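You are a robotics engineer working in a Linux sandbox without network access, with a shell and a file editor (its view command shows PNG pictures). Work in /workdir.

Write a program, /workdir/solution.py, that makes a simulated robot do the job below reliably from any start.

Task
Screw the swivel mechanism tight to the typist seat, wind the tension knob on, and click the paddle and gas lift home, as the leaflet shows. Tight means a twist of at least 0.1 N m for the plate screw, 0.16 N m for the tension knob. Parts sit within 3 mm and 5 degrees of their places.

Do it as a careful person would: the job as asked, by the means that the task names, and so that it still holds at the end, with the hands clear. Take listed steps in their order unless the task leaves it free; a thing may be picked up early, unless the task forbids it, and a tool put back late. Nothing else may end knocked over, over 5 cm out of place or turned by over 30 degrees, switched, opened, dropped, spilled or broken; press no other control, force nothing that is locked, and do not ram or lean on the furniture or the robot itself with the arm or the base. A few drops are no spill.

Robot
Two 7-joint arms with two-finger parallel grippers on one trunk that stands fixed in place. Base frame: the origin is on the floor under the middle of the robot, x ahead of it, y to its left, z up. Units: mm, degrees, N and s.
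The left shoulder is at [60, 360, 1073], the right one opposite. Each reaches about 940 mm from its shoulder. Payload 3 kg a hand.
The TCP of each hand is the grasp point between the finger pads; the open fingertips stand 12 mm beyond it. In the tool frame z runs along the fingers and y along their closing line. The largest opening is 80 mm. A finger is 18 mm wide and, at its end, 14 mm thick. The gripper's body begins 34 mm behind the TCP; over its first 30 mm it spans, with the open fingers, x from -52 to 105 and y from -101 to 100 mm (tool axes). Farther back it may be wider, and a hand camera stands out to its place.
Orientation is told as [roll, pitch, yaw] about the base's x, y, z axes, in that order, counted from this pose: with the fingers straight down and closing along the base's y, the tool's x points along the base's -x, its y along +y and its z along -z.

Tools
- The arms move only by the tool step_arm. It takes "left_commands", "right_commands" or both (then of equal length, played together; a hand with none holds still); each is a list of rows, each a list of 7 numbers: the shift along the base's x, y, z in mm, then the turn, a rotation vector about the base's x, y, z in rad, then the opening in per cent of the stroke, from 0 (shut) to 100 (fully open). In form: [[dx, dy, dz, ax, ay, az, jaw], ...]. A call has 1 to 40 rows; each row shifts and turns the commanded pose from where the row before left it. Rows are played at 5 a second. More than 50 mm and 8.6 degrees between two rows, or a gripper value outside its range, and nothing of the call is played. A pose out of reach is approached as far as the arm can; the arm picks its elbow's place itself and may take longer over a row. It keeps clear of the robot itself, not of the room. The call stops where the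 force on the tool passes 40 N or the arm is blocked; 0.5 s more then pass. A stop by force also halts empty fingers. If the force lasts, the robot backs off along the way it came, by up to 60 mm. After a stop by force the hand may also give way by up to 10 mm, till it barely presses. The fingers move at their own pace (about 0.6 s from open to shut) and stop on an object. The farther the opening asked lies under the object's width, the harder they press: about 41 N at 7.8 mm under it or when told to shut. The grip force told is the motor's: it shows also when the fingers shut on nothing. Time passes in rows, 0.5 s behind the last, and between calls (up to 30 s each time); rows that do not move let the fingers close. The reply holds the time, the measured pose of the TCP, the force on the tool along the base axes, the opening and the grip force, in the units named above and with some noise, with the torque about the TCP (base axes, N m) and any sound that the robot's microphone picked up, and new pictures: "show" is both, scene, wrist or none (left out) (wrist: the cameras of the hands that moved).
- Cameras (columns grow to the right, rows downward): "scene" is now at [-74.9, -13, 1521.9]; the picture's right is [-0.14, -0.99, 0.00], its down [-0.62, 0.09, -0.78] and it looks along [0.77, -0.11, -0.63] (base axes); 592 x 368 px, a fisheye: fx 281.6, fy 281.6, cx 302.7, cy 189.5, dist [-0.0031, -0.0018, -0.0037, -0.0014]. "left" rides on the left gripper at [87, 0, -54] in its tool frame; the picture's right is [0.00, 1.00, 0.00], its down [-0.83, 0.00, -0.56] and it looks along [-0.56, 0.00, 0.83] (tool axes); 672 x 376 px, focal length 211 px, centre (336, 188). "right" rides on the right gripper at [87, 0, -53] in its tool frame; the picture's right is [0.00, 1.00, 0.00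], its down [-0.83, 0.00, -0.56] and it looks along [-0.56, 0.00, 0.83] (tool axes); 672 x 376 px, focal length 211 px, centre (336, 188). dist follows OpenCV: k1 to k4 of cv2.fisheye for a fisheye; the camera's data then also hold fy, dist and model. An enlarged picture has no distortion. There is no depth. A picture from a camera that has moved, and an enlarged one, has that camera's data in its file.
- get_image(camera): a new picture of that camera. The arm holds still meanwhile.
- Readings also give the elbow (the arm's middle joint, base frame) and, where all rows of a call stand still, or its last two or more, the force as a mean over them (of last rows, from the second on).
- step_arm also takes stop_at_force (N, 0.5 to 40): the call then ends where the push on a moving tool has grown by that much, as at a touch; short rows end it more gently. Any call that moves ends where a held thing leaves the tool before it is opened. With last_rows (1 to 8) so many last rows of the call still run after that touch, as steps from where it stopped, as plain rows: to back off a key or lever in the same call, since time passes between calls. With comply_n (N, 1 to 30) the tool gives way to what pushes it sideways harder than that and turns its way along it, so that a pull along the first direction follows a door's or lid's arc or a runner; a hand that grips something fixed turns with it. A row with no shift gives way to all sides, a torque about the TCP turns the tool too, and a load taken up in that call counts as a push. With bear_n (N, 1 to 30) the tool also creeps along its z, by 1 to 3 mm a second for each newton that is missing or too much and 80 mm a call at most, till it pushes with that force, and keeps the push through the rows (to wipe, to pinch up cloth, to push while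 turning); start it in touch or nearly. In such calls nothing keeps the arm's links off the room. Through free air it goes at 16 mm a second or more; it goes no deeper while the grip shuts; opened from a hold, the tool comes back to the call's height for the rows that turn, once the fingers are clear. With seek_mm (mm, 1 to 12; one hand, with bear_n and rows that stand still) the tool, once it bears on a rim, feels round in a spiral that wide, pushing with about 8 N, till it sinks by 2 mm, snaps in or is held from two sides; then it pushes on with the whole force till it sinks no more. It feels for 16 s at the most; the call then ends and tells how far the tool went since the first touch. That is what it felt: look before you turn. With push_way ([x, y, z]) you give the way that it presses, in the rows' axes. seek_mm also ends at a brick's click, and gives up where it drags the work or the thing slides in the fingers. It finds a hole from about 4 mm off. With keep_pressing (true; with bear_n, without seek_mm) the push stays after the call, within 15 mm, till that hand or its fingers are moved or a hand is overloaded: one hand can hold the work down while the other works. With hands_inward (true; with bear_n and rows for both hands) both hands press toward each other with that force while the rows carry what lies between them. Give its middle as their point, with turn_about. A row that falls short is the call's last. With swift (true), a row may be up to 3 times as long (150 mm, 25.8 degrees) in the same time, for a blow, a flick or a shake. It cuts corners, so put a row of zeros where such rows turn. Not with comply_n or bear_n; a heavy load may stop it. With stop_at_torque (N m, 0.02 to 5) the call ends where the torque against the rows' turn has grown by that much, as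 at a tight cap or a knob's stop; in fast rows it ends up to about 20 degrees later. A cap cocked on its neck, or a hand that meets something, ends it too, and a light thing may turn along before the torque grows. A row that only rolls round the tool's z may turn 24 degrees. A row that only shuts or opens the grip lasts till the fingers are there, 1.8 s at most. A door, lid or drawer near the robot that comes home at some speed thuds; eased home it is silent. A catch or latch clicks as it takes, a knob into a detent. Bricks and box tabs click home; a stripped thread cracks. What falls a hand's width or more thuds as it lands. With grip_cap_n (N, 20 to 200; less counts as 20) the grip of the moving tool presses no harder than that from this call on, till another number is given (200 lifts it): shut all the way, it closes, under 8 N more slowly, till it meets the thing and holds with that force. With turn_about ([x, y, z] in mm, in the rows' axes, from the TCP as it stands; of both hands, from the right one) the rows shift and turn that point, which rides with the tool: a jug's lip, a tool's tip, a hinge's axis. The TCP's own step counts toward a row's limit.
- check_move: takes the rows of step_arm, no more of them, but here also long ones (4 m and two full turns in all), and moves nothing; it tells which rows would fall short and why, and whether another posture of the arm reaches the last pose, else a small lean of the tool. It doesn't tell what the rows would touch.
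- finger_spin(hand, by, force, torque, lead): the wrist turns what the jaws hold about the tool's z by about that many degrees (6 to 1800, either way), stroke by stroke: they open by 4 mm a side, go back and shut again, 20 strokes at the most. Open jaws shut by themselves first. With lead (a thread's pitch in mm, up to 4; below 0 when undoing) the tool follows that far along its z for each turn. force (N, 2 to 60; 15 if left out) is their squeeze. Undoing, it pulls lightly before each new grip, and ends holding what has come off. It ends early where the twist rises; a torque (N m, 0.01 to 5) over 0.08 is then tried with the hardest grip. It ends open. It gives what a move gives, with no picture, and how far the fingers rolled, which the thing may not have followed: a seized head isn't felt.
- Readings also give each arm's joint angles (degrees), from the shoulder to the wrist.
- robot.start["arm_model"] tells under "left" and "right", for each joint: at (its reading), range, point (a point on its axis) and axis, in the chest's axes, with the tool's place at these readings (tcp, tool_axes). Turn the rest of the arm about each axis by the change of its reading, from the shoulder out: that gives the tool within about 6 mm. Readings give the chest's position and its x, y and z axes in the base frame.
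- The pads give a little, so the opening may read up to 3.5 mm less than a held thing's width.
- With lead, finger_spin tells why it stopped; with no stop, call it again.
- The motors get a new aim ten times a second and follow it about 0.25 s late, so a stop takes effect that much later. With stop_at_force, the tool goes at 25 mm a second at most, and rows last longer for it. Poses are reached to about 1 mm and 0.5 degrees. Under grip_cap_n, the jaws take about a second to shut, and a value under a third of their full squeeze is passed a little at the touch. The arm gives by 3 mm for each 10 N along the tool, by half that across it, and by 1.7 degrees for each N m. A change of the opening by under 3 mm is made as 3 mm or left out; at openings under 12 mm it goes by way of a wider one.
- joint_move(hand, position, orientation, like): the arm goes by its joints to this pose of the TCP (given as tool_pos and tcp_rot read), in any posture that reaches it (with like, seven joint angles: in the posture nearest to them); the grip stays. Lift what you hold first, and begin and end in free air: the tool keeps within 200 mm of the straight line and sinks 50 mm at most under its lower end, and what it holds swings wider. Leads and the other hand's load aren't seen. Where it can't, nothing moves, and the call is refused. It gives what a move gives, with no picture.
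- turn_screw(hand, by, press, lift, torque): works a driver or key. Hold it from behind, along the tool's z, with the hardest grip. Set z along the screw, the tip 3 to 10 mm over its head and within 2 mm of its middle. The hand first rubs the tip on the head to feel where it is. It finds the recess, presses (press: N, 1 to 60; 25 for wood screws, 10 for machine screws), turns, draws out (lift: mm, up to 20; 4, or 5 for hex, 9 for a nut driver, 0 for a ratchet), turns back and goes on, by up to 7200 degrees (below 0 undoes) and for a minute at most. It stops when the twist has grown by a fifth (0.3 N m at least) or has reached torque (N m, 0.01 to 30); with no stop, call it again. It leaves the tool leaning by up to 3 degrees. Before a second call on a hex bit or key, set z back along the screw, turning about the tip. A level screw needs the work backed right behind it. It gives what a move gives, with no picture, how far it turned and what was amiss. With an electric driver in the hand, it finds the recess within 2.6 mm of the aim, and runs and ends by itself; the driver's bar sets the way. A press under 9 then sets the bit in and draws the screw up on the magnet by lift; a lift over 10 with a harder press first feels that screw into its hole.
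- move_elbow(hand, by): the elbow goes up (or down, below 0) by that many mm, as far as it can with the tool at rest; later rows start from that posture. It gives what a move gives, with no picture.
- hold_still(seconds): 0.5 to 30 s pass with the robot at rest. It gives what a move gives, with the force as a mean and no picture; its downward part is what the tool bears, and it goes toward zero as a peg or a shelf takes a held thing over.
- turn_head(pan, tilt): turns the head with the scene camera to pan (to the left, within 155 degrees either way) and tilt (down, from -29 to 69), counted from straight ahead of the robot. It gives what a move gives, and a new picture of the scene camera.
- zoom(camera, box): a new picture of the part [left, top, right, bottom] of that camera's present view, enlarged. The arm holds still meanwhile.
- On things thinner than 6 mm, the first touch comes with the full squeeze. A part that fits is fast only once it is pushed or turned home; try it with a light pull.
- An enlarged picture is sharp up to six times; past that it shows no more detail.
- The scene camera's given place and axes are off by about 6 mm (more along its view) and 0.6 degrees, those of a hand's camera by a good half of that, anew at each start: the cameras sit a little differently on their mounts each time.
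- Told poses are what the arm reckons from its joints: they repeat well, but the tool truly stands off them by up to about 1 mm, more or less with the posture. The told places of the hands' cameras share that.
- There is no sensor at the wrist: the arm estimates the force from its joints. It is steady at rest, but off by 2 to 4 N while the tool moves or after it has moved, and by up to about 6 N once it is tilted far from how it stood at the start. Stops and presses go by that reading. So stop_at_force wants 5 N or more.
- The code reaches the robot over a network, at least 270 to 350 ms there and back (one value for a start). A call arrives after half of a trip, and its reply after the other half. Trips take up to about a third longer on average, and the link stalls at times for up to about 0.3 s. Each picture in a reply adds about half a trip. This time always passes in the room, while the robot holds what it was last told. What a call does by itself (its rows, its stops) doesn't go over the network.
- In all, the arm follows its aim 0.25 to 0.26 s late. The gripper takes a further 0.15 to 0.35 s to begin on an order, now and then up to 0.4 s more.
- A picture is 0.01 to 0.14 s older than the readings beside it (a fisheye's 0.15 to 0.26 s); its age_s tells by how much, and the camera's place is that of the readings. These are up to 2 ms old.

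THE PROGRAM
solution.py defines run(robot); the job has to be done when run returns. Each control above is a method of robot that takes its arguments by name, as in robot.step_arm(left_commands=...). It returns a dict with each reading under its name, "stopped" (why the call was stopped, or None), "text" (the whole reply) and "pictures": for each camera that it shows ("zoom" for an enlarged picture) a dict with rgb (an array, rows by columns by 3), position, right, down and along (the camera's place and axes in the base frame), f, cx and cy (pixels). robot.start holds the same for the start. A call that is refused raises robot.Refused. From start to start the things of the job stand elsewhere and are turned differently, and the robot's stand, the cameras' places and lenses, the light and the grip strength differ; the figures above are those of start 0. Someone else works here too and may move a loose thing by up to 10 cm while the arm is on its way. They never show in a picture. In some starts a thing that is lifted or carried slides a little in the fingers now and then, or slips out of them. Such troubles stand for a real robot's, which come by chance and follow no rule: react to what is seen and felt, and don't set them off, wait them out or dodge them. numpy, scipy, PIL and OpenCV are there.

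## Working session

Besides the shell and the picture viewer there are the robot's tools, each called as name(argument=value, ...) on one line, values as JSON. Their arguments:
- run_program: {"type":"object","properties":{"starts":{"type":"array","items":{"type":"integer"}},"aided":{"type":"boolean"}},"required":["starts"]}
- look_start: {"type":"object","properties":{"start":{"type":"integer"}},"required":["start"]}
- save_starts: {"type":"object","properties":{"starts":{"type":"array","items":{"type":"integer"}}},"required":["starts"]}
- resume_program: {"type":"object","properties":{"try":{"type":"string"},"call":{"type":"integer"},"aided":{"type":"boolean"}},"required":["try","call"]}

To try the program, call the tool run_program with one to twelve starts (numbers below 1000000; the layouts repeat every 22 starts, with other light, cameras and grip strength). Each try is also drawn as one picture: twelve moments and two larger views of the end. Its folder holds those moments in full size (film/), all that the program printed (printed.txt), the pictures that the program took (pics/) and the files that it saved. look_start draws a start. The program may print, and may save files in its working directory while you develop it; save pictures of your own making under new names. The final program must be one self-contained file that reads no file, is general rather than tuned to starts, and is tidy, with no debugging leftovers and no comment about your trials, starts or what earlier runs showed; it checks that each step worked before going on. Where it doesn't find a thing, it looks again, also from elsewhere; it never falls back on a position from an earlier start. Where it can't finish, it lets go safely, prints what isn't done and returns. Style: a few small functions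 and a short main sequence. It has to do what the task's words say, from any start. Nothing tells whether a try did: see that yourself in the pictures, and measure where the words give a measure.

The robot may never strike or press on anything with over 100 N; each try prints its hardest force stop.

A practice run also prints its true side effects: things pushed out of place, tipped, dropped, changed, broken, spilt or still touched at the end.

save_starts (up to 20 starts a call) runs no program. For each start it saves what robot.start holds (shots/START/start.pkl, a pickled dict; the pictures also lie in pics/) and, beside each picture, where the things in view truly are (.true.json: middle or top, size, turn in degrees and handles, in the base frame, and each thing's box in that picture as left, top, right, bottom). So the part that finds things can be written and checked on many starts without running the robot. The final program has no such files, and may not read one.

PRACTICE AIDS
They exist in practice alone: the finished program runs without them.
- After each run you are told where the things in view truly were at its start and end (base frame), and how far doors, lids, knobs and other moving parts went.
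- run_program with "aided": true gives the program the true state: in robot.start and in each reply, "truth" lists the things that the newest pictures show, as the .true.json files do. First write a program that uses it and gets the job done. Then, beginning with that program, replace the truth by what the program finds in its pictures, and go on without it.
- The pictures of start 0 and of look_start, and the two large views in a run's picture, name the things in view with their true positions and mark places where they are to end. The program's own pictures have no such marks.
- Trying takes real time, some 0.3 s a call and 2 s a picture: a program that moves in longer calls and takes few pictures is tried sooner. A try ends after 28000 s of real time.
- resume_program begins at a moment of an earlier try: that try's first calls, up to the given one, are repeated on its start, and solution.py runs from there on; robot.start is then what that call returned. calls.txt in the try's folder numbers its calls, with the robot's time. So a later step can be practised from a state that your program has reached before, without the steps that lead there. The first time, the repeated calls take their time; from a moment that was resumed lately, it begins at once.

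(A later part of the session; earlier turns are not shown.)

```bash
cd /workdir; cat src/c_view.py src/d_arm.py
```

```text
# ---------------------------------------------------------------- pictures

class View:
    """A picture without distortion, with the place of its camera."""

    def __init__(self, picture, mount=np.eye(4)):
        self.rgb = picture['rgb'].astype(np.float32)
        self.f, self.centre = picture['f'], np.array([picture['cx'], picture['cy']])
        self.told = shift(*picture['position'])
        self.told[:3, :3] = Rotation.from_matrix(np.c_[picture['right'], picture['down'], picture['along']]).as_matrix()
        self.pose = self.told @ mount

    def project(self, points):
        seen = (np.asarray(points, float) - at(self.pose)) @ self.pose[:3, :3]
        return self.centre + self.f * seen[..., :2] / np.maximum(seen[..., 2:], 1)

    def cast(self, points, z):
        """Where the lines of sight through the points meet the level z."""
        rays = np.asarray(points, float) - at(self.pose)
        return at(self.pose) + rays * (z - self.pose[2, 3]) / rays[..., 2:]

    def read(self, pixels, image):
        pixels = (pixels - 0.5).astype(np.float32)
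        return cv2.remap(image, pixels[..., 0], pixels[..., 1], cv2.INTER_LINEAR, borderValue=(np.nan,) * 3)

    def plan(self, image, centre, half, step):
        """The image as seen from straight above on the level of centre, and the place of each of its pixels."""
        xs, ys = (np.arange(-h, h + step / 2, step) for h in np.broadcast_to(half, 2))
        grid = centre + np.stack(np.meshgrid(xs, ys, [0], indexing='ij'), -1)[:, :, 0]
        pixel = length(centre - at(self.pose)) / self.f
        return self.read(self.project(grid), blur(image, 0.4 * step / pixel)), grid

    def light(self):
        return np.log(self.rgb.mean(2) + 8)

    def warmth(self):
        """High on brass and wood, middling on the bench, low on black and grey; shadows change it little."""
        logs = np.log(blur(self.rgb, 0.7) + 8)
        return (logs[..., 0] + logs[..., 1]) / 2 - logs[..., 2]

    def shade(self):
        """High on black and grey things, also where they gleam; low on the bench, also in shadow."""
        return -self.light() - 3 * self.warmth()

    def colours(self):
        """Brightness and two hues, scaled so that their edges count alike."""
        logs = np.log(self.rgb + 12)
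        return logs @ np.array([[1 / 3, 1.5, 2], [1 / 3, 1.5, -2], [1 / 3, -3, 0]], np.float32)

    def red(self):
        hue = self.colours()[..., 2]
        return (hue - np.median(hue) > 1.5).astype(np.uint8)

    def gold(self):
        return self.rgb[..., 0] * 1.5 - self.rgb[..., 2]


def blur(image, sigma):
    return cv2.GaussianBlur(image, (0, 0), max(sigma, 0.1))


def contrast(image, inside, outside):
    """At each pixel, the mean under one mask less the mean under another."""
    kernel = (inside / inside.sum() - outside / outside.sum()).astype(np.float32)
    return cv2.filter2D(np.nan_to_num(image, nan=np.nanmedian(image)), -1, kernel)


def round_spots(image, step, inside, outside):
    """The contrast between two bands of radii."""
    size = int(outside[1] / step) + 1
    radius = np.hypot(*np.mgrid[-size:size + 1, -size:size + 1]) * step
    return contrast(image, *((radius >= low) & (radius <= high) for low, high in (inside, outside)))


def match_pattern(spots, grid, pattern, yaws):
    """The level pose at which the weakest spot under the pattern is strongest, and that strength."""
    step, best = grid[1, 0, 0] - grid[0, 0, 0], (None, -np.inf)
    for yaw in yaws:
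        moves = [np.array([[1, 0, -y], [0, 1, -x]]) for x, y, _ in apply(turn('z', yaw), pattern) / step]
        weakest = np.min([cv2.warpAffine(spots, move, spots.shape[::-1]) for move in moves], 0)
        if weakest.max() > best[1]:
            best = level(*grid.reshape(-1, 3)[weakest.argmax()], yaw), weakest.max()
    return best


def fit_circle(view, image, centre, radius, window):
    """The centre of a level disc that is brighter in the image than its surround, or None."""
    centre, spokes, wanted = np.array(centre, float), ring(1, 0, count=48), radius
    for reach in (window, window / 2, window / 3):
        radii = radius + np.arange(-reach, reach, 0.05)
        profiles = view.read(view.project(centre + spokes[:, None] * radii[:, None]), image)
        if np.isnan(profiles).any():
            return None
        fall = -np.gradient(cv2.GaussianBlur(profiles, (0, 0), 5, sigmaY=0.01), axis=1)
        edge, terms = radii[fall.argmax(1)], np.c_[spokes[:, :2], np.ones(len(spokes))]
        fit = least_squares(lambda x: terms @ x - edge, [0, 0, radius], loss='cauchy', f_scale=reach / 6)
        centre[:2], radius = centre[:2] + fit.x[:2], fit.x[2]
    return centre if np.median(abs(fit.fun)) < 0.3 and abs(radius - wanted) < 0.9 else None


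def fit_level(pattern, points):
    """The level pose that lays the pattern on the points."""
    cross = (points - points.mean(0)).T @ (pattern - pattern.mean(0))
    spin = turn('z', bearing([cross[0, 0] + cross[1, 1], cross[1, 0] - cross[0, 1]]))
    return shift(*points.mean(0) - apply(spin, pattern.mean(0))) @ spin


def triangulate(sightings):
    """The point nearest to the lines of sight, each a view and a point on the line."""
    across = [(np.eye(3) - np.outer(ray, ray) / (ray @ ray), point)
              for view, point in sightings for ray in [point - at(view.pose)]]
    return np.linalg.solve(sum(a for a, _ in across), sum(a @ point for a, point in across))


def hull(points):
    return cv2.convexHull(points.astype(np.float32), returnPoints=False)[:, 0]


def silhouette(view, pieces, pose, middle, step, size):
    """The part's mask in a plan around middle."""
    mask = np.zeros((2 * size + 1,) * 2, np.float32)
    for piece in pieces:
        flat = (view.cast(apply(pose, piece), middle[2]) - middle)[:, 1::-1] / step + size
        cv2.fillConvexPoly(mask, np.round(flat[hull(flat)] * 16).astype(np.int32), 1, shift=4)
    return mask


def edge_field(image, sigma):
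    """Edge directions as complex numbers of twice their angle, whichever side is the brighter."""
    down, across = np.gradient(blur(image, sigma).reshape(*image.shape[:2], -1), axis=(0, 1))
    return np.nan_to_num(((down + 1j * across) ** 2).sum(2))


def match_shape(view, part, poses, reach):
    """Scores and poses, the best first, that fit the edges in the view; the poses given slide on their level."""
    points, step = np.vstack(part.pieces), part.grain
    middle = np.array([*at(poses[0])[:2], apply(poses[0], points)[:, 2].mean()])
    size = int(max(length(view.cast(apply(pose, points), middle[2]) - middle).max() for pose in poses) / step) + 5
    image, grid = view.plan(view.colours(), middle, reach + min(size, 200) * step, step)
    field = edge_field(image, 1.2)
    if size > 200 or not field.any():
        return []
    field /= abs(field) + 4 * np.median(abs(field[field != 0])) + 1e-4
    scores = []
    for pose in poses:
        kernel = edge_field(silhouette(view, part.pieces, pose, middle, step, size), 1.2)
        scores.append(sum(cv2.filter2D(take(field), -1, take(kernel), borderType=cv2.BORDER_CONSTANT)
                          for take in (np.real, np.imag)) / abs(kernel).sum())
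    best, which = np.max(scores, 0), np.argmax(scores, 0)
    peaks = (best == cv2.dilate(best, np.ones((15, 15)))) & (abs(grid - middle).max(2) <= reach) & (best > 0.2)
    return sorted(((score, shift(*spot - middle) @ poses[k]) for score, spot, k in
                   zip(best[peaks], grid[peaks], which[peaks])), key=lambda match: -match[0])


def shape_in(view, part, pose, reach):
    """Where the part is seen, near a pose and on its level; or None."""
    found = match_shape(view, part, [pose], reach)
    return at(found[0][1]) if found and found[0][0] > part.sure else None


def circle(radius):
    return Part('circle', [ring(radius, 0)], [], 0.07 * radius ** 0.5, 0.5)


def outline(view, pieces, pose, spacing):
    """Points of the part that lie on its outline in the view, and the outward normals there."""
    flats = [view.project(apply(pose, piece)) for piece in pieces]
    hulls = [flat[hull(flat)].astype(np.float32) for flat in flats]
    points, normals = [], []
    for piece, flat, own in zip(pieces, flats, hulls):
        order = hull(flat)
        order = np.r_[order, order[0]]
        run = np.r_[0, np.cumsum(length(np.diff(flat[order], axis=0)))]
        for s in np.arange(spacing / 2, run[-1], spacing):
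            k = np.searchsorted(run, s) - 1
            share, (a, b) = (s - run[k]) / (run[k + 1] - run[k]), order[k:k + 2]
            edge = flat[b] - flat[a]
            normal = np.array([edge[1], -edge[0]]) / length(edge)
            probe = tuple(map(float, flat[a] + share * edge + 1.5 * normal))
            if all(cv2.pointPolygonTest(other, probe, False) < 0 for other in hulls):
                points.append(piece[a] + share * (piece[b] - piece[a]))
                normals.append(normal)
    return np.array(points), np.array(normals)


def edges_near(view, pieces, pose, window):
    """Outline points of the part, their normals, how far along these the view has an edge, and its weight."""
    scale = view.f / length(at(pose) - at(view.pose))
    points, normals = outline(view, pieces, pose, 4)
    pixels, steps = view.project(apply(pose, points)), np.linspace(-window, window, 41) * scale
    profiles = view.read(pixels[:, None] + normals[:, None] * steps[:, None], blur(view.colours(), window * scale / 8))
    fall = np.nan_to_num(length(np.gradient(profiles, axis=1)))
    weights = np.sqrt(np.clip(fall.max(1) / max(np.percentile(fall.max(1), 60), 1e-9), 0, 1)) / scale
    return points, normals, (pixels * normals).sum(1) + steps[fall.argmax(1)], weights


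def fit_outline(view, pieces, place, guess, windows, stiffness=0.02):
    """The x at which the part's pose place(x) fits the edges in the view best."""
    x = guess
    for window in windows:
        points, normals, found, weights = edges_near(view, pieces, place(x), window)

        def misses(x):
            return np.r_[((view.project(apply(place(x), points)) * normals).sum(1) - found) * weights,
                         stiffness * (x - guess)]
        x = least_squares(misses, x, loss='cauchy', f_scale=window / 5).x
    return x


# ---------------------------------------------------------------- the arms

CAMERA = np.array([[0, -0.829, -0.559, 87], [1, 0, 0, 0], [0, -0.559, 0.829, -54], [0, 0, 0, 1]])
STROKE, FINGERTIP, LONGEST_STRETCH = 80.0, 12.5, 708.0
HAND = np.vstack([box((-18, 0, 18), np.linspace(-94, 94, 15), (-34,)), box((-20, 20), (-102, 102), (-45, -75, -105)),
                  box((-20, 20), (-60, -30, 30, 60), (-65, -100)), box((-52, -36), (-17, 0, 17), (-45, -63, -82)),
                  [(x, y, z) for x, z in ((95, -48), (73, -61), (107, -68), (84, -81), (55, -80)) for y in (-13, 0, 13)],
                  box((35, 62), (-80,), (-106, -145)), box((80,), (-50,), (-106, -145)),
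                  *(ring(radius, z, count=12) for radius, z in ((45, -112), (46, -140), (55, -170), (62, -210), (62, -260)))])


def fingers(opening):
    inner = opening / 2
    return np.vstack([box((-9, 0, 9), (-inner - thickness, -inner, inner, inner + thickness), (z,))
                      for z, thickness in ((FINGERTIP, 14), (3, 14), (-6, 16), (-20, 26))])


class Arm:
    """One arm with its gripper and its camera."""

    def __init__(self, robot, side, readings):
        self.robot, self.side, self.readings = robot, side, readings
        self.sign = 1 if side == 'left' else -1
        self.shoulder = np.add(readings['chest position'], readings['arm_model'][side]['point'][0])
        self.mount, self.bench = np.eye(4), BENCH_HEIGHT
        self.opening, self.aim = min(self.width, STROKE), self.pose
        self.home, self.load, self.held = hand_at((350, 450 * self.sign, 1150), 180), None, None

    @property
    def pose(self):
        return shift(*self.readings[self.side + '_tool_pos']) @ turn('xyz', *self.readings[self.side + '_tcp_rot']) \
            @ turn('y', 180)

    @property
    def width(self):
        return self.readings[self.side + '_gripper_width']

    @property
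    def force(self):
        return np.array(self.readings[self.side + '_contact_force'])

    def call(self, control, **arguments):
        reply = getattr(self.robot, control)(**arguments)
        self.readings.update(reply)
        return reply

    def use(self, control, **arguments):
        """A control that moves this hand by itself."""
        reply = self.call(control, hand=self.side, **arguments)
        self.aim = self.pose
        return reply

    def outward(self, point):
        return bearing(point - self.shoulder)

    def wrist(self, pose):
        """Where the wrist lies when it is turned toward the shoulder."""
        flange = apply(pose, [0, 0, -207])
        aside = np.cross(pose[:3, 2], np.cross(self.shoulder - flange, pose[:3, 2]))
        return flange + 88 * aside / length(aside)

    def overreach(self, pose):
        return length(self.wrist(pose) - self.shoulder) - LONGEST_STRETCH

    def split(self, pose):
        """The tool's lean as a rotation vector, and its yaw from the middle of the last joint's range."""
        axis = np.cross([0, 0, -1], pose[:3, 2])
        lean = axis / max(length(axis), 1e-9) * np.degrees(np.arctan2(length(axis), -pose[2, 2]))
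        return lean, wrap(yaw_of(nudge(np.r_[0, 0, 0, -lean]) @ pose) - self.outward(at(pose)) - 135 * self.sign)

    def reaches(self, pose):
        """A hand that is nearly level has to point away from the shoulder, or the forearm would lie low."""
        level_inward = pose[2, 2] > -0.6 and abs(wrap(bearing(pose[:3, 2]) - self.outward(at(pose)))) > 70
        return self.overreach(pose) <= 0 and abs(self.split(pose)[1]) <= 150 and not level_inward

    def path(self, start, end, step=40.0, rows=1):
        """Poses along a straight move, one for each row; the hand turns the way that its last joint allows."""
        (lean0, yaw0), (lean1, yaw1) = self.split(start), self.split(end)
        yaw0, yaw1 = (yaw + self.outward(at(pose)) + 135 * self.sign for yaw, pose in ((yaw0, start), (yaw1, end)))
        if abs(wrap(yaw1 - yaw0)) < 15:
            yaw1 = yaw0 + wrap(yaw1 - yaw0)
        angle = abs(yaw1 - yaw0) + length(lean1 - lean0)
        count = int(np.ceil(max(length(at(end) - at(start)) / step, angle / min(8, step), rows)))
        return [nudge(np.r_[at(start) + s * (at(end) - at(start)), lean0 + s * (lean1 - lean0)])
                @ hand_at((0, 0, 0), yaw0 + s * (yaw1 - yaw0)) for s in np.arange(1, count + 1) / count]

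    def drawn_in(self, pose):
        """The pose, moved toward the shoulder as far as the arm's length demands."""
        inward = (self.shoulder - self.wrist(pose)) * [1, 1, 0]
        return shift(*inward / length(inward) * 1.1 * max(self.overreach(pose), 0)) @ pose

    def commands(self, poses):
        poses = [self.aim] + list(poses)
        return {self.side + '_commands': [
            [*map(float, at(b) - at(a)), *map(float, Rotation.from_matrix(b[:3, :3] @ a[:3, :3].T).as_rotvec()),
             float(self.opening / STROKE * 100)] for a, b in zip(poses, poses[1:])]}

    def can_follow(self, poses):
        """Whether the joints allow all of these poses, one after the other."""
        some = poses[::-1][::len(poses) // 40 + 1][::-1]
        return 'every row is in reach' in self.robot.check_move(**self.commands(some))['text']

    def arrived(self, goal, reply):
        """Keep track of the commanded pose; after a stop or a push it is the measured one."""
        near = not reply['stopped'] and length(at(self.pose) - at(goal)) < 1.2
        self.aim = shift(*0.25 * (at(self.pose) - at(goal))) @ goal if near else self.pose

    def play(self, poses, **options):
        for first in range(0, len(poses), 40):
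            part = poses[first:first + 40]
            reply = self.call('step_arm', **self.commands(part), **options)
            self.arrived(part[-1], reply)
            if reply['stopped']:
                break
        return reply

    def follow(self, poses):
        stopped = self.play(poses)['stopped']
        if stopped or length(at(self.pose) - at(poses[-1])) > 8:
            raise Trouble(f'the {self.side} hand did not get where it should: {stopped or "out of reach"}')

    def move(self, *goals, step=40.0):
        self.follow([pose for a, b in zip((self.aim,) + goals, goals) for pose in self.path(a, b, step)])

    def settle(self, goal, within=0.35):
        """Come down on a pose until the readings show the tool over it."""
        for _ in range(6):
            self.move(shift(z=2) @ goal, goal, step=3)
            if length((at(self.pose) - at(goal))[:2]) <= within:
                break

    def feel(self, goal, force=6, step=1.0):
        """Move slowly; tells whether something was touched on the way."""
        return bool(self.play(self.path(self.aim, goal, step), stop_at_force=force)['stopped'])

    def bear(self, force, rows=8, **options):
        """Push straight down with a force, for so many rows."""
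        reply = self.play([self.aim] * rows, bear_n=force, push_way=[0, 0, -1], **options)
        self.aim = self.pose
        return reply

    def grip(self, opening):
        self.opening = opening
        self.play([self.aim] * 4)
        return self.width

    def shoot(self, point, half):
        """An enlarged picture that shows so many mm to each side of a point."""
        seen = apply(inverse(self.pose @ CAMERA @ self.mount), point)
        size = np.array([336.0, 188.0])
        reach = size * np.clip(211 * half / max(seen[2], 1) / size[1], 1 / 6, 1)
        middle = np.clip(size + 211 * seen[:2] / max(seen[2], 1), reach, 2 * size - reach)
        reply = self.robot.zoom(camera=self.side, box=[*map(float, middle - reach), *map(float, middle + reach)])
        return View(reply['pictures']['zoom'], self.mount)
```

```bash
cd /workdir; cat src/e_scene.py src/f_find.py
```

```text
# ---------------------------------------------------------------- the workplace, and moving about in it

def solid(pose, points, rounding=0.0):
    """The box around some points, with its upright edges rounded."""
    half = np.ptp(points, axis=0) / 2
    return inverse(pose @ shift(*points.min(0) + half)), half, min(rounding, *half[:2])


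def gap(solids, points):
    """How far each point is from the nearest solid."""
    inward, half, rounding = (np.array(each)[:, None] for each in zip(*solids))
    beyond = abs(np.atleast_2d(points) @ inward[:, 0, :3, :3].transpose(0, 2, 1) + inward[..., :3, 3]) - half
    flat = beyond[..., :2] + rounding[..., None]
    return np.maximum(length(np.maximum(flat, 0)) + np.minimum(flat.max(-1), 0) - rounding, beyond[..., 2]).min(0)


class Thing:
    """A part, and where it was last seen or put."""

    def __init__(self, part, pose=None):
        self.part, self.pose, self.fitted = part, pose, False

    def solids(self):
        pieces = self.part.pieces + (UPRIGHTS if self.part is MECHANISM else [])
        return [solid(self.pose, piece, 99 * (len(piece) > 30)) for piece in pieces]


class Scene:
    """The two arms and all that is known of the things around them."""

    def __init__(self, robot):
        readings = dict(robot.start)
        self.robot, self.seat, self.station = robot, None, None
        self.arms = self.left, self.right = Arm(robot, 'left', readings), Arm(robot, 'right', readings)
        self.mechanism, self.knob, self.paddle, self.lift, self.driver = map(
            Thing, (MECHANISM, KNOB, PADDLE, LIFT, DRIVER))
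        self.screws = [Thing(SCREW) for _ in HOLES]

    def things(self):
        loads = [arm.load for arm in self.arms]
        return [thing for thing in (self.mechanism, self.knob, self.paddle, self.lift, self.driver, *self.screws)
                if thing.pose is not None and thing not in loads]

    def loose(self):
        """The larger parts that still lie on the bench."""
        return [thing for thing in self.things()
                if thing.part in (MECHANISM, KNOB, PADDLE, LIFT) and self.inside(at(thing.pose))[0] < 0]

    def solids(self, *but):
        solids = [solid(self.station, points) for name, points in FIXTURES.items() if name not in but]
        solids += [] if 'seat' in but else [solid(self.seat, SEAT, 60)]
        return solids + [each for thing in self.things() if thing not in but for each in thing.solids()]

    def nearer(self, point):
        return self.left if point[1] > 0 else self.right

    def other(self, arm):
        return self.right if arm is self.left else self.left

    def inside(self, point):
        """How far a point is inside the outline of the seat, and inside that of the bench."""
        return [-gap([solid(pose, np.r_[outline + [0, 0, 2000], outline - [0, 0, 2000]], rounding)], [*point[:2], 0])[0]
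                for pose, outline, rounding in ((self.seat, SEAT, 60), (self.station, BENCH, 0))]

    def move_seat(self, pose):
        """Note a new pose of the seat; what lies on it has gone along."""
        for thing in self.things():
            if self.inside(at(thing.pose))[0] > 0:
                thing.pose = pose @ inverse(self.seat) @ thing.pose
        self.seat = pose

    def squared_seat(self):
        """The seat's pose, turned by quarters so that its x points away from the robot, and its half sizes."""
        quarters = round(yaw_of(self.seat) / 90)
        return self.seat @ turn('z', -90 * quarters), np.roll(SEAT.max(0)[:2], quarters)

    def floor(self, arm, point):
        """The point of the bench, or of the seat's top, under a point."""
        return np.array([*point[:2], arm.bench + SEAT_HEIGHT * (self.inside(point)[0] > 0)])


def room(solids, arm, pose, opening=None):
    """The least gap between the solids and the hand with its load, if it stood at the pose."""
    points = [HAND, fingers(arm.opening if opening is None else opening)]
    points += [apply(arm.held, piece) for piece in arm.load.part.pieces] if arm.load else []
    return min(gap(solids, apply(pose, np.vstack(points))).min(), gap(solids, arm.wrist(pose))[0] - 70)


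def backed(pose, distance=45):
    return pose @ shift(z=-distance)


def free(solids, arm, pose, opening=None):
    """Whether the hand can come down behind the pose and go into it along its fingers."""
    poses = chain((backed(pose, distance) for distance in (0, 15, 30, 45)),
                  (arm.drawn_in(shift(z=rise) @ backed(pose)) for rise in (25, 60, 120)))
    return arm.reaches(pose) and all(room(solids, arm, each, opening) > MARGIN for each in poses)


def way(scene, arm, start, goal):
    """Poses that go up, across and down to the goal, no higher than the things in between demand."""
    solids = scene.solids()
    for height in max(start[2, 3], goal[2, 3]) + np.arange(0, 420, 15):
        first, last = (shift(z=height - pose[2, 3]) @ pose for pose in (start, goal))
        across = [arm.drawn_in(pose) for pose in [first] + arm.path(first, last, 25)]
        if all(room(solids, arm, pose) > 15 for pose in across):
            return arm.path(start, across[0]) + across[1:] + arm.path(across[-1], goal)
    raise Trouble(f'no free way for the {arm.side} hand')


def cross(scene, arm, goal):
    arm.follow(way(scene, arm, arm.aim, goal))


def park(scene, arm):
    if length(at(arm.aim) - at(arm.home)) > 20:
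        cross(scene, arm, arm.home)


def travel(scene, arm, goal):
    """Take the other hand out of the way, and go to the goal."""
    park(scene, scene.other(arm))
    cross(scene, arm, goal)


def can_visit(scene, arm, *poses):
    """Whether the arm's joints allow it to come behind each pose in turn, and to go into it."""
    park(scene, scene.other(arm))
    route = [arm.aim]
    for pose in poses:
        route += way(scene, arm, route[-1], backed(pose)) + [pose, backed(pose)]
    return arm.can_follow(route[1:])


def look(scene, arm, point, half, slant=0.0, side=0.0):
    """A picture of so many mm around a point, from above or at a slant from one side."""
    solids, options, wanted = scene.solids(), [], apply(turn('yz', slant, side), [0, 0, 1])
    for yaw, lean, off, farther in product(range(0, 360, 30), range(-45, 46, 15), (-16, -8, 0), (0, 60, 150)):
        camera = hand_at((0, 0, 0), yaw, lean) @ CAMERA
        back = -(camera @ turn('x', -off))[:3, 2]
        pose = hand_at(point + (130 + 1.3 * half + farther) * back - at(camera), yaw, lean)
        turning = abs(wrap(yaw - yaw_of(arm.aim)))
        options.append((60 * length(back - wanted) + 0.03 * turning + 0.1 * abs(lean) + 0.2 * farther, pose))
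    for _, pose in sorted(options, key=lambda option: option[0]):
        if arm.reaches(pose) and all(room(solids, arm, shift(z=rise) @ pose) > 15 for rise in (0, 40, 80, 130)):
            travel(scene, arm, pose)
            return arm.shoot(point, half)
    raise Trouble(f'the {arm.side} hand finds no place to look from')


# ---------------------------------------------------------------- finding things

def inserts_in(view, seat, window=5.0):
    """The seat's brass inserts that the view shows, by their number."""
    gold, found = view.gold(), {}
    for k, guess in enumerate(apply(seat, HOLES)):
        image, grid = view.plan(gold, guess, window + 13, 0.5)
        spots = round_spots(image, 0.5, (4.5, 7.5), (9, 12))[26:-26, 26:-26]
        centre = fit_circle(view, gold, grid[26:-26, 26:-26].reshape(-1, 3)[spots.argmax()], 8, 2)
        if centre is not None:
            found[k] = centre
    return found


def seat_in(view, near, half):
    """The seat's pose from the pattern of its inserts, or None."""
    image, grid = view.plan(view.warmth() + view.light() / 3, near, half, 1.5)
    spots = cv2.dilate(round_spots(image, 1.5, (0, 8), (11, 20)), np.ones((3, 3)))
    dark = blur(np.nan_to_num(view.plan(view.shade(), near, half, 1.5)[0], nan=-9), 12)
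    pose, strength = match_pattern(spots * (dark > np.percentile(dark, 60)), grid, HOLES, np.arange(0, 360, 1.5))
    return pose if strength > 0.1 else None


def driver_in(view, near, half):
    """Roughly the point of the bench under the red driver, whose top is its highest red in the view; or None."""
    _, labels, stats, _ = cv2.connectedComponentsWithStats(view.red())
    for k in 1 + np.argsort(-stats[1:, cv2.CC_STAT_AREA]):
        left, top, width, height, _ = stats[k]
        pixel = np.array([np.nonzero(labels[top:top + width // 2] == k)[1].mean(), top + width / 3])
        foot = view.cast(apply(view.pose, np.r_[(pixel - view.centre) / view.f, 1]), near[2] + 226) - [0, 0, 226]
        if height > 1.5 * width and (abs(foot - near)[:2] < half).all():
            return foot
    return None


def cross_in(view, z):
    """The middle of the white cross on the driver's red top, or None."""
    _, labels, stats, middles = cv2.connectedComponentsWithStats(1 - view.red(), connectivity=4)
    light, areas = view.light(), stats[:, cv2.CC_STAT_AREA] * ((view.pose[2, 3] - z) / view.f) ** 2
    for k in np.nonzero((areas > 15) & (areas < 150))[0]:
        if light[labels == k].mean() > np.median(light[labels == 0]) + 0.3:
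            return view.cast(apply(view.pose, np.r_[(middles[k] + 0.5 - view.centre) / view.f, 1]), z)
    return None


def overview(scene):
    """Find the seat and the driver's station with the head camera."""
    for pan, tilt in ((0, 42), (-12, 38), (12, 46), (-25, 42)):
        scene.robot.turn_head(pan=pan, tilt=tilt)
        view = View(scene.robot.zoom(camera='scene', box=[170, 70, 440, 290])['pictures']['zoom'])
        scene.seat = seat_in(view, np.array([740, 0, BENCH_HEIGHT + SEAT_HEIGHT]), (260, 400))
        foot = None if scene.seat is None else driver_in(view, at(scene.seat) - [0, 270, SEAT_HEIGHT], (250, 220))
        if foot is not None:
            scene.station = shift(*foot + [22, 0, 0])
            scene.driver.pose = scene.station @ DRIVER.rests[0]
            return
    raise Trouble('the seat and the driver were not found')


def fit_mount(arm, sights, seat, top=None):
    """Set the camera's error on its mount from sights of the inserts; gives the seat's pose."""
    def misses(x):
        holes, terms = apply(seat @ level(*x[6:]), HOLES), [[0.1 * x[2] if top is None else 3 * (seat[2, 3] + x[8] - top)]]
        for view, k, pixel in sights:
            view.pose = view.told @ nudge(x[:6])
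            terms.append((view.project(holes[k]) - pixel) * length(holes[k] - at(view.pose)) / view.f)
        return np.concatenate(terms)
    fit = least_squares(misses, np.zeros(10), loss='cauchy', f_scale=0.5)
    if np.median(abs(fit.fun)) > 0.4:
        raise Trouble('the views of the inserts do not agree')
    arm.mount = nudge(fit.x[:6])
    return seat @ level(*fit.x[6:])


def calibrate(scene, arm):
    """Learn how the hand's camera sits and how high the bench is, by looking at the seat and touching it."""
    outward, sights = arm.outward(at(scene.seat)), []
    for distance, spin in ((230, 0), (200, -130), (200, 130), (130, 130), (130, 0), (130, -130)):
        aimed = hand_at(at(scene.seat), outward + 180, 25) @ turn('z', 180 - 135 * arm.sign + spin)
        travel(scene, arm, arm.drawn_in(aimed @ shift(z=-distance)))
        view = arm.shoot(at(scene.seat), 120 if sights else 200)
        scene.seat = scene.seat if sights else seat_in(view, at(scene.seat), 220)
        if scene.seat is None:
            raise Trouble('the seat was lost')
        sights += [(view, k, view.project(centre)) for k, centre in inserts_in(view, scene.seat, 14).items()]
    if len(sights) < 14:
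        raise Trouble('too few of the inserts were seen')
    scene.seat = fit_mount(arm, sights, scene.seat)
    touch = hand_at(at(scene.seat) + [0, 0, FINGERTIP], outward + 180) @ shift(100)
    arm.opening = 20
    travel(scene, arm, shift(z=12) @ touch)
    if not arm.feel(shift(z=-12) @ touch):
        raise Trouble('the seat was not felt')
    top = arm.pose[2, 3] - FINGERTIP
    arm.move(shift(z=20) @ touch)
    scene.seat, arm.bench = fit_mount(arm, sights, scene.seat, top), top - SEAT_HEIGHT


def find_driver(scene):
    arm = scene.right
    for slant, side in ((0, 0), (20, 180), (20, 90)):
        top = cross_in(look(scene, arm, at(scene.driver.pose), 70, slant, side), arm.bench + DRIVER.rests[0][2, 3])
        if top is not None:
            scene.driver.pose, scene.station = shift(*top), shift(*top[:2], arm.bench)
            return
    raise Trouble('the driver was not found')


def extent(part):
    return length(np.vstack(part.pieces)).max()


def sure(scene, thing, point):
    """The score that a match needs; the dark parts show less of their outline on the dark seat."""
    return thing.part.sure * (0.6 if thing.part is not SCREW and scene.inside(point)[0] > 0 else 1)


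def refined(view, part, pose):
    """The pose of a resting part, shifted and turned on its level till its outline fits the view."""
    def place(x):
        return shift(*x[:2]) @ spun(pose, x[2])
    return place(fit_outline(view, part.pieces, place, np.zeros(3), np.multiply((4, 2, 1), part.grain)))


def matches(scene, arm, view, thing, near, reach):
    """Scores and poses at which the thing may rest on the level of a point, in plain view of the camera."""
    part, solids, found = thing.part, scene.solids(thing), []
    for rest in part.rests:
        round_one = rest[2, 2] ** 2 > 0.99 and part in (KNOB, LIFT)
        poses = [level(*near, yaw) @ rest for yaw in range(0, 360, 360 if round_one else 6)]
        for score, pose in match_shape(view, part, poses, reach)[:12]:
            sight = np.linspace(at(pose), at(view.pose), 40)
            if gap(solids, sight).min() > 0.5 and abs(scene.floor(arm, at(pose))[2] - near[2]) < 9 \
                    and max(scene.inside(at(pose))) > -3:
                found.append((score, pose))
    return sorted(found, key=lambda match: -match[0])


def inspect(scene, arm, thing, point, slants=(0,)):
    """Look closely whether the thing rests at a point, and note its pose if so."""
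    near, reach = scene.floor(arm, point), 15 + extent(thing.part) / 4
    for slant in slants:
        view = look(scene, arm, near, reach + extent(thing.part), slant, yaw_of(arm.aim) + 120)
        for score, pose in matches(scene, arm, view, thing, near, reach)[:1]:
            if score > sure(scene, thing, near):
                thing.pose = refined(view, thing.part, pose)
                return True
    return False


def tiles(scene, arm, near, radius, half, seat_too):
    """Points that cover the bench, and the seat's top if asked, outward from a point."""
    steps = np.arange(-5, 6) * 1.25 * half
    for x, y in sorted(product(steps, steps), key=lambda step: np.hypot(1.3 * step[0], step[1])):
        tile = near + [x, y, 0]
        on_seat, on_bench = scene.inside(tile)
        if np.hypot(x, y) < radius and length(tile - arm.shoulder) < 1050:
            if on_seat < half / 2 and on_bench > -half / 2:
                yield np.array([*tile[:2], arm.bench])
            if on_seat > -half / 2 and seat_too:
                yield np.array([*tile[:2], arm.bench + SEAT_HEIGHT])


def search(scene, arm, things, near, radius, sides=((0, 0), (25, 180), (25, -90))):
    """Look for like things around a point, first from above and then at a slant; tells whether all were found."""
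    part, missing = things[0].part, list(things)
    half, seat_too = min(250 * part.grain, 230), things[0].pose is not None
    for (slant, side), tile in product(sides, tiles(scene, arm, near, radius, half, seat_too)):
        view = look(scene, arm, tile, half, slant, side)
        for score, pose in matches(scene, arm, view, missing[0], tile, 1.3 * half)[:5]:
            if score > sure(scene, missing[0], tile) - 0.04 and gap(scene.solids(missing[0]), at(pose)) > 0.5 \
                    and inspect(scene, arm, missing[0], at(pose)):
                missing.pop(0)
                if not missing:
                    return True
    return False


def find(scene, arm, thing):
    """Look at the thing where it was; if it has gone from there, search around."""
    last = at(thing.pose)
    if not (inspect(scene, arm, thing, last, (0, 20)) or search(scene, arm, [thing], last, 300)):
        raise Trouble(f'the {thing.part.name} was not found')


def find_seat(scene, arm):
    """Measure the pose of the bare seat by its inserts."""
    for slant in (0, 15, 25):
        near = scene.floor(arm, at(scene.seat))
        view = look(scene, arm, near, 110 + 4 * slant, slant, yaw_of(arm.aim) + 120)
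        rough = seat_in(view, near, 220)
        found = {} if rough is None else inserts_in(view, rough)
        if len(found) == len(HOLES):
            return scene.move_seat(fit_level(HOLES, np.array(list(found.values()))))
    raise Trouble('the inserts of the seat were not seen')


def survey(scene):
    """Find all that the job needs."""
    for arm in scene.arms:
        arm.move(shift(z=max(arm.home[2, 3] - arm.aim[2, 3], 0)) @ arm.aim, arm.home)
    overview(scene)
    calibrate(scene, scene.left)
    for thing, ahead in ((scene.mechanism, -130), (scene.knob, 50), (scene.paddle, 50)):
        search(scene, scene.left, [thing], apply(scene.station, [ahead, 580, 0]), 450)
    calibrate(scene, scene.right)
    find_driver(scene)
    search(scene, scene.right, [scene.lift], apply(scene.station, [-170, -100, 0]), 300)
    search(scene, scene.right, scene.screws, apply(scene.station, [-225, 0, 0]), 450, [(0, 0)])
```

```bash
cd /workdir; cat src/g_handle.py src/h_steps.py
```

```text
# ---------------------------------------------------------------- taking things up and putting them down

# pose: the tool in the part's frame; opening: before the fingers shut; widths: the least and most they then read
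Grip = namedtuple('Grip', 'pose opening widths cost')
LEANS = (0, 15, -15, 25, -25, 35, -35, 45, -45)


def low_grip(thing, point, floor, depth, yaw, lean):
    """The tool in the thing's frame, with the point so deep along the fingers and their ends just over the floor."""
    hand = hand_at((0, 0, 0), yaw, lean)
    x, y, _ = apply(thing.pose, point) - apply(hand, [depth * np.clip(lean / 35, -0.7, 0.7), 0, depth])
    return inverse(thing.pose) @ shift(x, y, floor + 0.3 - apply(hand, fingers(0))[:, 2].min()) @ hand


def grips_from_above(thing, floor):
    """The ways to take a resting thing; a screw in a tight place may have to be taken askew."""
    part, yaw = thing.part, yaw_of(thing.pose)
    if part is SCREW:
        return [Grip(low_grip(thing, [0, 0, -min(abs(off), 50) / 12], floor, 8.5, yaw + off + flip, lean),
                     22 + abs(off) / 12, (4, 20), abs(off) / 2 + abs(lean) / 8)
                for off, flip, lean in product(range(-85, 91, 5), (0, 180), range(-45, 41, 5))]
    if part is KNOB:
        return [Grip(low_grip(thing, [0, 0, 0], floor + 3, 0, side, lean), 58, (36, 44), abs(lean) / 2)
                for side, lean in product(range(0, 360, 20), LEANS)]
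    if part is PADDLE:
        return [Grip(low_grip(thing, [0, 0, 0], floor + rise, 3, yaw + side, lean), 34, (15, 22), abs(lean) / 3 + rise)
                for (side, rise), lean in product(((90, 2), (270, 2), (0, 13), (180, 13)), LEANS)]
    if part is MECHANISM:
        return [Grip(hand_at(SOCKET - [0, 0, 12], side, lean), 60, (33, 39), abs(lean) / 2 - abs(side % 180 - 90) / 6)
                for side, lean in product(range(0, 360, 15), LEANS[:5])]
    if thing.pose[2, 2] > 0.9:
        return [Grip(hand_at((0, 0, 62 + abs(lean) / 10), side, lean), 72, (44, 52), abs(lean) / 2)
                for side, lean in product(range(0, 360, 20), LEANS[:5])]
    return [Grip(hand_at((0, 0, 0), bearing(thing.pose[2]) + side + 90 - lean, lean), 72, (46, 52), 0)
            for side, lean in product(range(0, 360, 20) if thing.pose[2, 2] < -0.9 else [0], (90, -90))]


def ease(scene, arm, thing, pose, opening):
    """How well the hand can work at a pose: by the room around it and by the ranges of the arm."""
    around = scene.solids(thing, 'bench', *(['seat'] if scene.inside(at(pose))[0] > 0 else []))
    return -max(15 - room(around, arm, pose, opening), 0) ** 2 / 8 - max(abs(arm.split(pose)[1]) - 60, 0) / 20 \
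        - max(arm.overreach(pose) + 30, 0) / 5


def choose(scene, arm, thing, grips, goals, *but):
    """The best grip, and the best goal for it, that leave the hand free at both ends; or None."""
    here, there = scene.solids(*but), scene.solids(thing)
    grips = sorted(grips, key=lambda grip: grip.cost)
    grips = islice((grip for grip in grips if free(here, arm, thing.pose @ grip.pose, grip.opening)), 40)
    for grip in sorted(grips, key=lambda grip: grip.cost - ease(scene, arm, thing, thing.pose @ grip.pose, grip.opening)):
        fits = [(ease(scene, arm, thing, goal @ grip.pose, grip.opening) - cost, goal)
                for goal, cost in goals if free(there, arm, goal @ grip.pose, grip.opening)]
        for _, goal in sorted(fits, key=lambda fit: -fit[0])[:6]:
            if can_visit(scene, arm, thing.pose @ grip.pose, goal @ grip.pose):
                return grip, goal
    return None


def close_on(arm, thing, grip):
    """Come down on the thing from behind the grip, and grip it; for a screw the fingers feel for the floor."""
    hand = shift(z=3 * (thing.part is SCREW)) @ thing.pose @ grip.pose
    if arm.feel(hand, force=12, step=4):
        raise Trouble(f'the fingers met something beside the {thing.part.name}')
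    if thing.part is SCREW:
        arm.feel(shift(z=-6) @ hand)
    if not grip.widths[0] < arm.grip(0) < grip.widths[1]:
        raise Trouble(f'the fingers missed the {thing.part.name}')
    arm.load, arm.held = thing, inverse(grip.pose)
    arm.move(shift(z=4) @ arm.aim, step=4)


def take(scene, arm, thing, grip):
    """Look at the thing once more from just over it, and take it up."""
    part, arm.opening = thing.part, grip.opening
    travel(scene, arm, backed(thing.pose @ grip.pose))
    view = arm.shoot(at(thing.pose), extent(part) + 10)
    seen = match_shape(view, part, [spun(thing.pose, yaw) for yaw in (0, -6, 6)], 8 * part.grain)
    if not seen or seen[0][0] < 0.7 * sure(scene, thing, at(thing.pose)):
        raise Trouble(f'the {part.name} is no longer where it was')
    thing.pose = refined(view, part, thing.pose if part is KNOB else seen[0][1])
    close_on(arm, thing, grip)
    arm.move(backed(arm.aim), step=8)


def let_go(arm, opening):
    """Open the fingers and draw them back."""
    if arm.load:
        arm.load.pose, arm.load = arm.pose @ arm.held, None
    arm.grip(opening)
    arm.move(backed(arm.aim), step=10)


def sight(scene, arm, hand, part, pose):
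    """Come down toward a pose of the hand and look twice at a mark under it; gives where the mark is."""
    sightings = []
    for rise in (110, 40):
        travel(scene, arm, arm.drawn_in(shift(z=rise) @ hand))
        view = arm.shoot(at(pose), extent(part) + 12)
        sightings.append((view, shape_in(view, part, pose, 8)))
    if any(point is None for _, point in sightings) or length(triangulate(sightings) - at(pose)) > 11:
        raise Trouble(f'the place for the {arm.load.part.name} was not seen')
    return triangulate(sightings)


def put(scene, arm, goal):
    """Set the load down at a pose and let it go; gives the pose of the hand as it opened."""
    thing, hand = arm.load, goal @ inverse(arm.held)
    travel(scene, arm, shift(z=6) @ backed(hand))
    if not arm.feel(shift(z=8) @ hand, force=8, step=5):
        arm.settle(shift(z=5) @ hand)
        arm.feel(shift(z=0.8) @ hand, force=8, step=2)
    hand = arm.pose
    let_go(arm, arm.width + 14)
    thing.pose = goal
    return hand


def pick(scene, arm, thing, goals, grips=grips_from_above):
    """Take a resting thing up for one of the goals, each a pose with its cost; gives that goal, or None."""
    choice = choose(scene, arm, thing, grips(thing, scene.floor(arm, at(thing.pose))[2]), goals)
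    if choice is None:
        return None
    take(scene, arm, thing, choice[0])
    return choice[1]


def carry(scene, arm, thing, goals):
    """Move a resting thing to one of the goals; tells whether the hand found a way."""
    goal = pick(scene, arm, thing, goals)
    if goal is not None:
        put(scene, arm, goal)
    return goal is not None


def turns_at(pose):
    return [(spun(pose, yaw), 0) for yaw in range(0, 360, 15)]


def sink_lift(scene, arm, mouth, force):
    """Stand the gas lift upright with its rod in the hole at a point."""
    goal = pick(scene, arm, scene.lift, turns_at(shift(*mouth - LIFT_TIP - [0, 0, 30])))
    if goal is None:
        raise Trouble('the hand finds no way to turn the gas lift upright')
    hand = shift(z=30) @ goal @ inverse(arm.held)
    travel(scene, arm, shift(z=20) @ hand)
    arm.settle(shift(z=4) @ hand)
    if arm.feel(shift(z=-20) @ hand, step=2):
        arm.bear(force, seek_mm=8)
    arm.bear(force, rows=15)
    if hand[2, 3] - arm.pose[2, 3] < 12:
        arm.move(shift(z=20) @ hand, step=10)
        raise Trouble('the gas lift did not go into its hole')
    let_go(arm, 72)


def resting_places(scene, arm, thing, near, keep_off=()):
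    """Poses at which the thing can rest with room around it, the nearer to a point the cheaper."""
    rest = shift(*-scene.floor(arm, at(thing.pose))) @ thing.pose
    cloud = np.vstack([piece.mean(0) + share * (piece[::3] - piece.mean(0))
                       for piece in thing.part.pieces for share in (1, 0.6, 0.2)])
    steps, places = np.arange(-300, 301, 20), []
    for step in sorted(product(steps, steps), key=lambda step: np.hypot(*step)):
        spot = scene.floor(arm, near[:2] + step)
        on_seat, on_bench = scene.inside(spot)
        if on_seat > extent(thing.part) + 15 or (on_seat < 0 and on_bench > 35):
            solids = scene.solids(thing, 'bench', *(['seat'] if on_seat > 0 else [])) + list(keep_off)
            poses = (level(*spot, yaw) @ rest for yaw in range(0, 360, 15 if thing.part is LIFT else 45))
            places += [(pose, np.hypot(*step) / 20) for pose in poses if gap(solids, apply(pose, cloud)).min() > 10]
        if len(places) > 80:
            break
    return places


def set_aside(scene, thing, keep_off):
    """Move a thing that is in the way to the nearest free place."""
    arm = scene.nearer(at(thing.pose))
    find(scene, arm, thing)
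    if not carry(scene, arm, thing, resting_places(scene, arm, thing, at(thing.pose), keep_off)):
        if thing is not scene.lift:
            raise Trouble(f'no free place for the {thing.part.name}')
        sink_lift(scene, arm, apply(scene.station, LIFT_STAND), 8)


# ---------------------------------------------------------------- making ready

def level_grips(screw, floor):
    """The ways to take a lying screw by its head with the hand nearly in line with it."""
    return [Grip(low_grip(screw, [0, 0, 0], floor, 8.5, yaw_of(screw.pose) + 180, -lean), 22, (8, 12), -lean)
            for lean in (72, 66, 60)]


def lies_ready(scene, screw):
    """Whether the screw lies at the near edge of the seat, its head toward the robot."""
    seat, half = scene.squared_seat()
    pose = inverse(seat) @ screw.pose
    return abs(pose[0, 3] + half[0] - 30) < 12 and abs(pose[1, 3]) < 100 and abs(wrap(yaw_of(pose) - 180)) < 20


def edge_places(scene, screw):
    """The free places for a screw along the near edge of the seat, clear of where the lever will be."""
    seat, half = scene.squared_seat()
    taken = [at(other.pose) for other in scene.screws if other is not screw and other.pose is not None]
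    taken += [apply(scene.seat, TAB * [1, 1, 0])]
    poses = [(seat @ level(30 - half[0], y, 0, 180) @ SCREW.rests[0], abs(y) / 20) for y in (-84, -42, 0, 42, 84)]
    return [(pose, cost) for pose, cost in poses if length(np.subtract(taken, at(pose))).min() > 32]


def pinch(scene, pull):
    """Poses of both shut hands at the seat's sides from which they have room to pull it so far."""
    seat, half = scene.squared_seat()
    solids = scene.solids('seat')
    for ahead in (-60, -85, -30, 0, 30):
        hands = [[seat @ hand_at((ahead, arm.sign * (half[1] + 19), -10), yaw * arm.sign, lean)
                  for yaw, lean in ((-90, 0), (90, 0))] for arm in scene.arms]
        hands = [[pose for pose in poses if free(solids, arm, pose, 0) and all(
            arm.reaches(moved) and room(solids, arm, moved, 0) > MARGIN
            for share in np.linspace(0, 1.2, 8) for moved in [shift(*share * pull) @ pose])]
            for arm, poses in zip(scene.arms, hands)]
        if all(hands):
            return [poses[0] for poses in hands]
    return None


def move_both(scene, step, rows, **options):
    """Shift both hands by so many equal steps, the first for the left hand and the second for the right."""
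    commands = {}
    for arm, each in zip(scene.arms, step):
        commands.update(arm.commands(shift(*each * k) @ arm.aim for k in range(1, rows + 1)))
    stopped = scene.left.call('step_arm', **commands, **options)['stopped']
    for arm in scene.arms:
        arm.aim = arm.pose
    return stopped


def draw_seat(scene, hands, pull):
    """Press the seat between both hands and slide it."""
    for arm, pose in zip(scene.arms, hands):
        arm.opening = 0
        cross(scene, arm, pose)
    inward = np.array([[0, -1.0, 0], [0, 1.0, 0]]) @ scene.squared_seat()[0][:3, :3].T
    middle = (at(scene.left.pose) - at(scene.right.pose)) / 2
    press = dict(bear_n=25, hands_inward=True, turn_about=list(map(float, middle)))
    move_both(scene, 2 * inward, 5)
    move_both(scene, 0 * inward, 6, **press)
    rows = int(np.ceil(length(pull) / 5))
    stopped = move_both(scene, [pull / rows] * 2, rows, **press)
    move_both(scene, -3 * inward, 6)
    move_both(scene, [np.array([0, 0, 15.0])] * 2, 5)
    scene.move_seat(shift(*pull * (0.5 if stopped else 0.9)) @ scene.seat)


def slide_seat(scene, goal):
    """Slide the seat's middle to a place; parts that are in the way are set aside."""
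    for _ in range(6):
        pull = np.r_[goal - at(scene.seat)[:2], 0]
        if length(pull) < 12:
            return
        seat, half = scene.squared_seat()
        swept = solid(seat, np.r_[box(*np.c_[-half - 6, half + 6], (-99, 0)), box(*np.c_[-half, half], (0,)) + pull], 60)
        gaps = {thing: gap([swept], apply(thing.pose, np.vstack(thing.part.pieces))).min() for thing in scene.loose()}
        hands = pinch(scene, pull)
        if hands and min(gaps.values(), default=1) > 0:
            draw_seat(scene, hands, pull)
            find_seat(scene, scene.nearer(at(scene.seat)))
        elif gaps:
            set_aside(scene, min(gaps, key=gaps.get), [(swept[0], swept[1] + [20, 50, 0], 0)])
    raise Trouble('the seat could not be moved')


def make_room(scene, screw):
    """Move what keeps the hand from a screw: a loose part, or else the seat."""
    arm = scene.nearer(at(screw.pose))
    grips = grips_from_above(screw, scene.floor(arm, at(screw.pose))[2])
    for thing in scene.loose():
        if gap(thing.solids(), at(screw.pose)) < 130 and choose(scene, arm, screw, grips, edge_places(scene, screw), thing):
            return set_aside(scene, thing, [solid(screw.pose, box(*[(-70, 70)] * 3))])
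    seat, half = scene.squared_seat()
    spot = apply(inverse(seat), at(screw.pose))[:2]
    away = -np.sign(spot) * (abs(spot) - half == max(abs(spot) - half))
    slide_seat(scene, at(seat)[:2] + 30 * away)


def lay_ready(scene, screw):
    """Bring a screw to the near edge of the seat; one that had to be taken askew needs a second go."""
    for _ in range(6):
        if lies_ready(scene, screw):
            return
        arms = sorted(scene.arms, key=lambda arm: length(at(screw.pose) - arm.shoulder) + 100 * arm.sign)
        for arm in arms:
            if carry(scene, arm, screw, edge_places(scene, screw)):
                find(scene, arm, screw)
                break
        else:
            make_room(scene, screw)
    raise Trouble('a screw could not be laid ready')


def bring_seat_near(scene):
    """Slide the seat to where the arms reach all of its holes."""
    (x, y), (rack_x, rack_y) = at(scene.seat)[:2], at(scene.station)[:2]
    slide_seat(scene, np.minimum((x, y), (max(655, rack_x - 174), max(70, rack_y + 245))))
```

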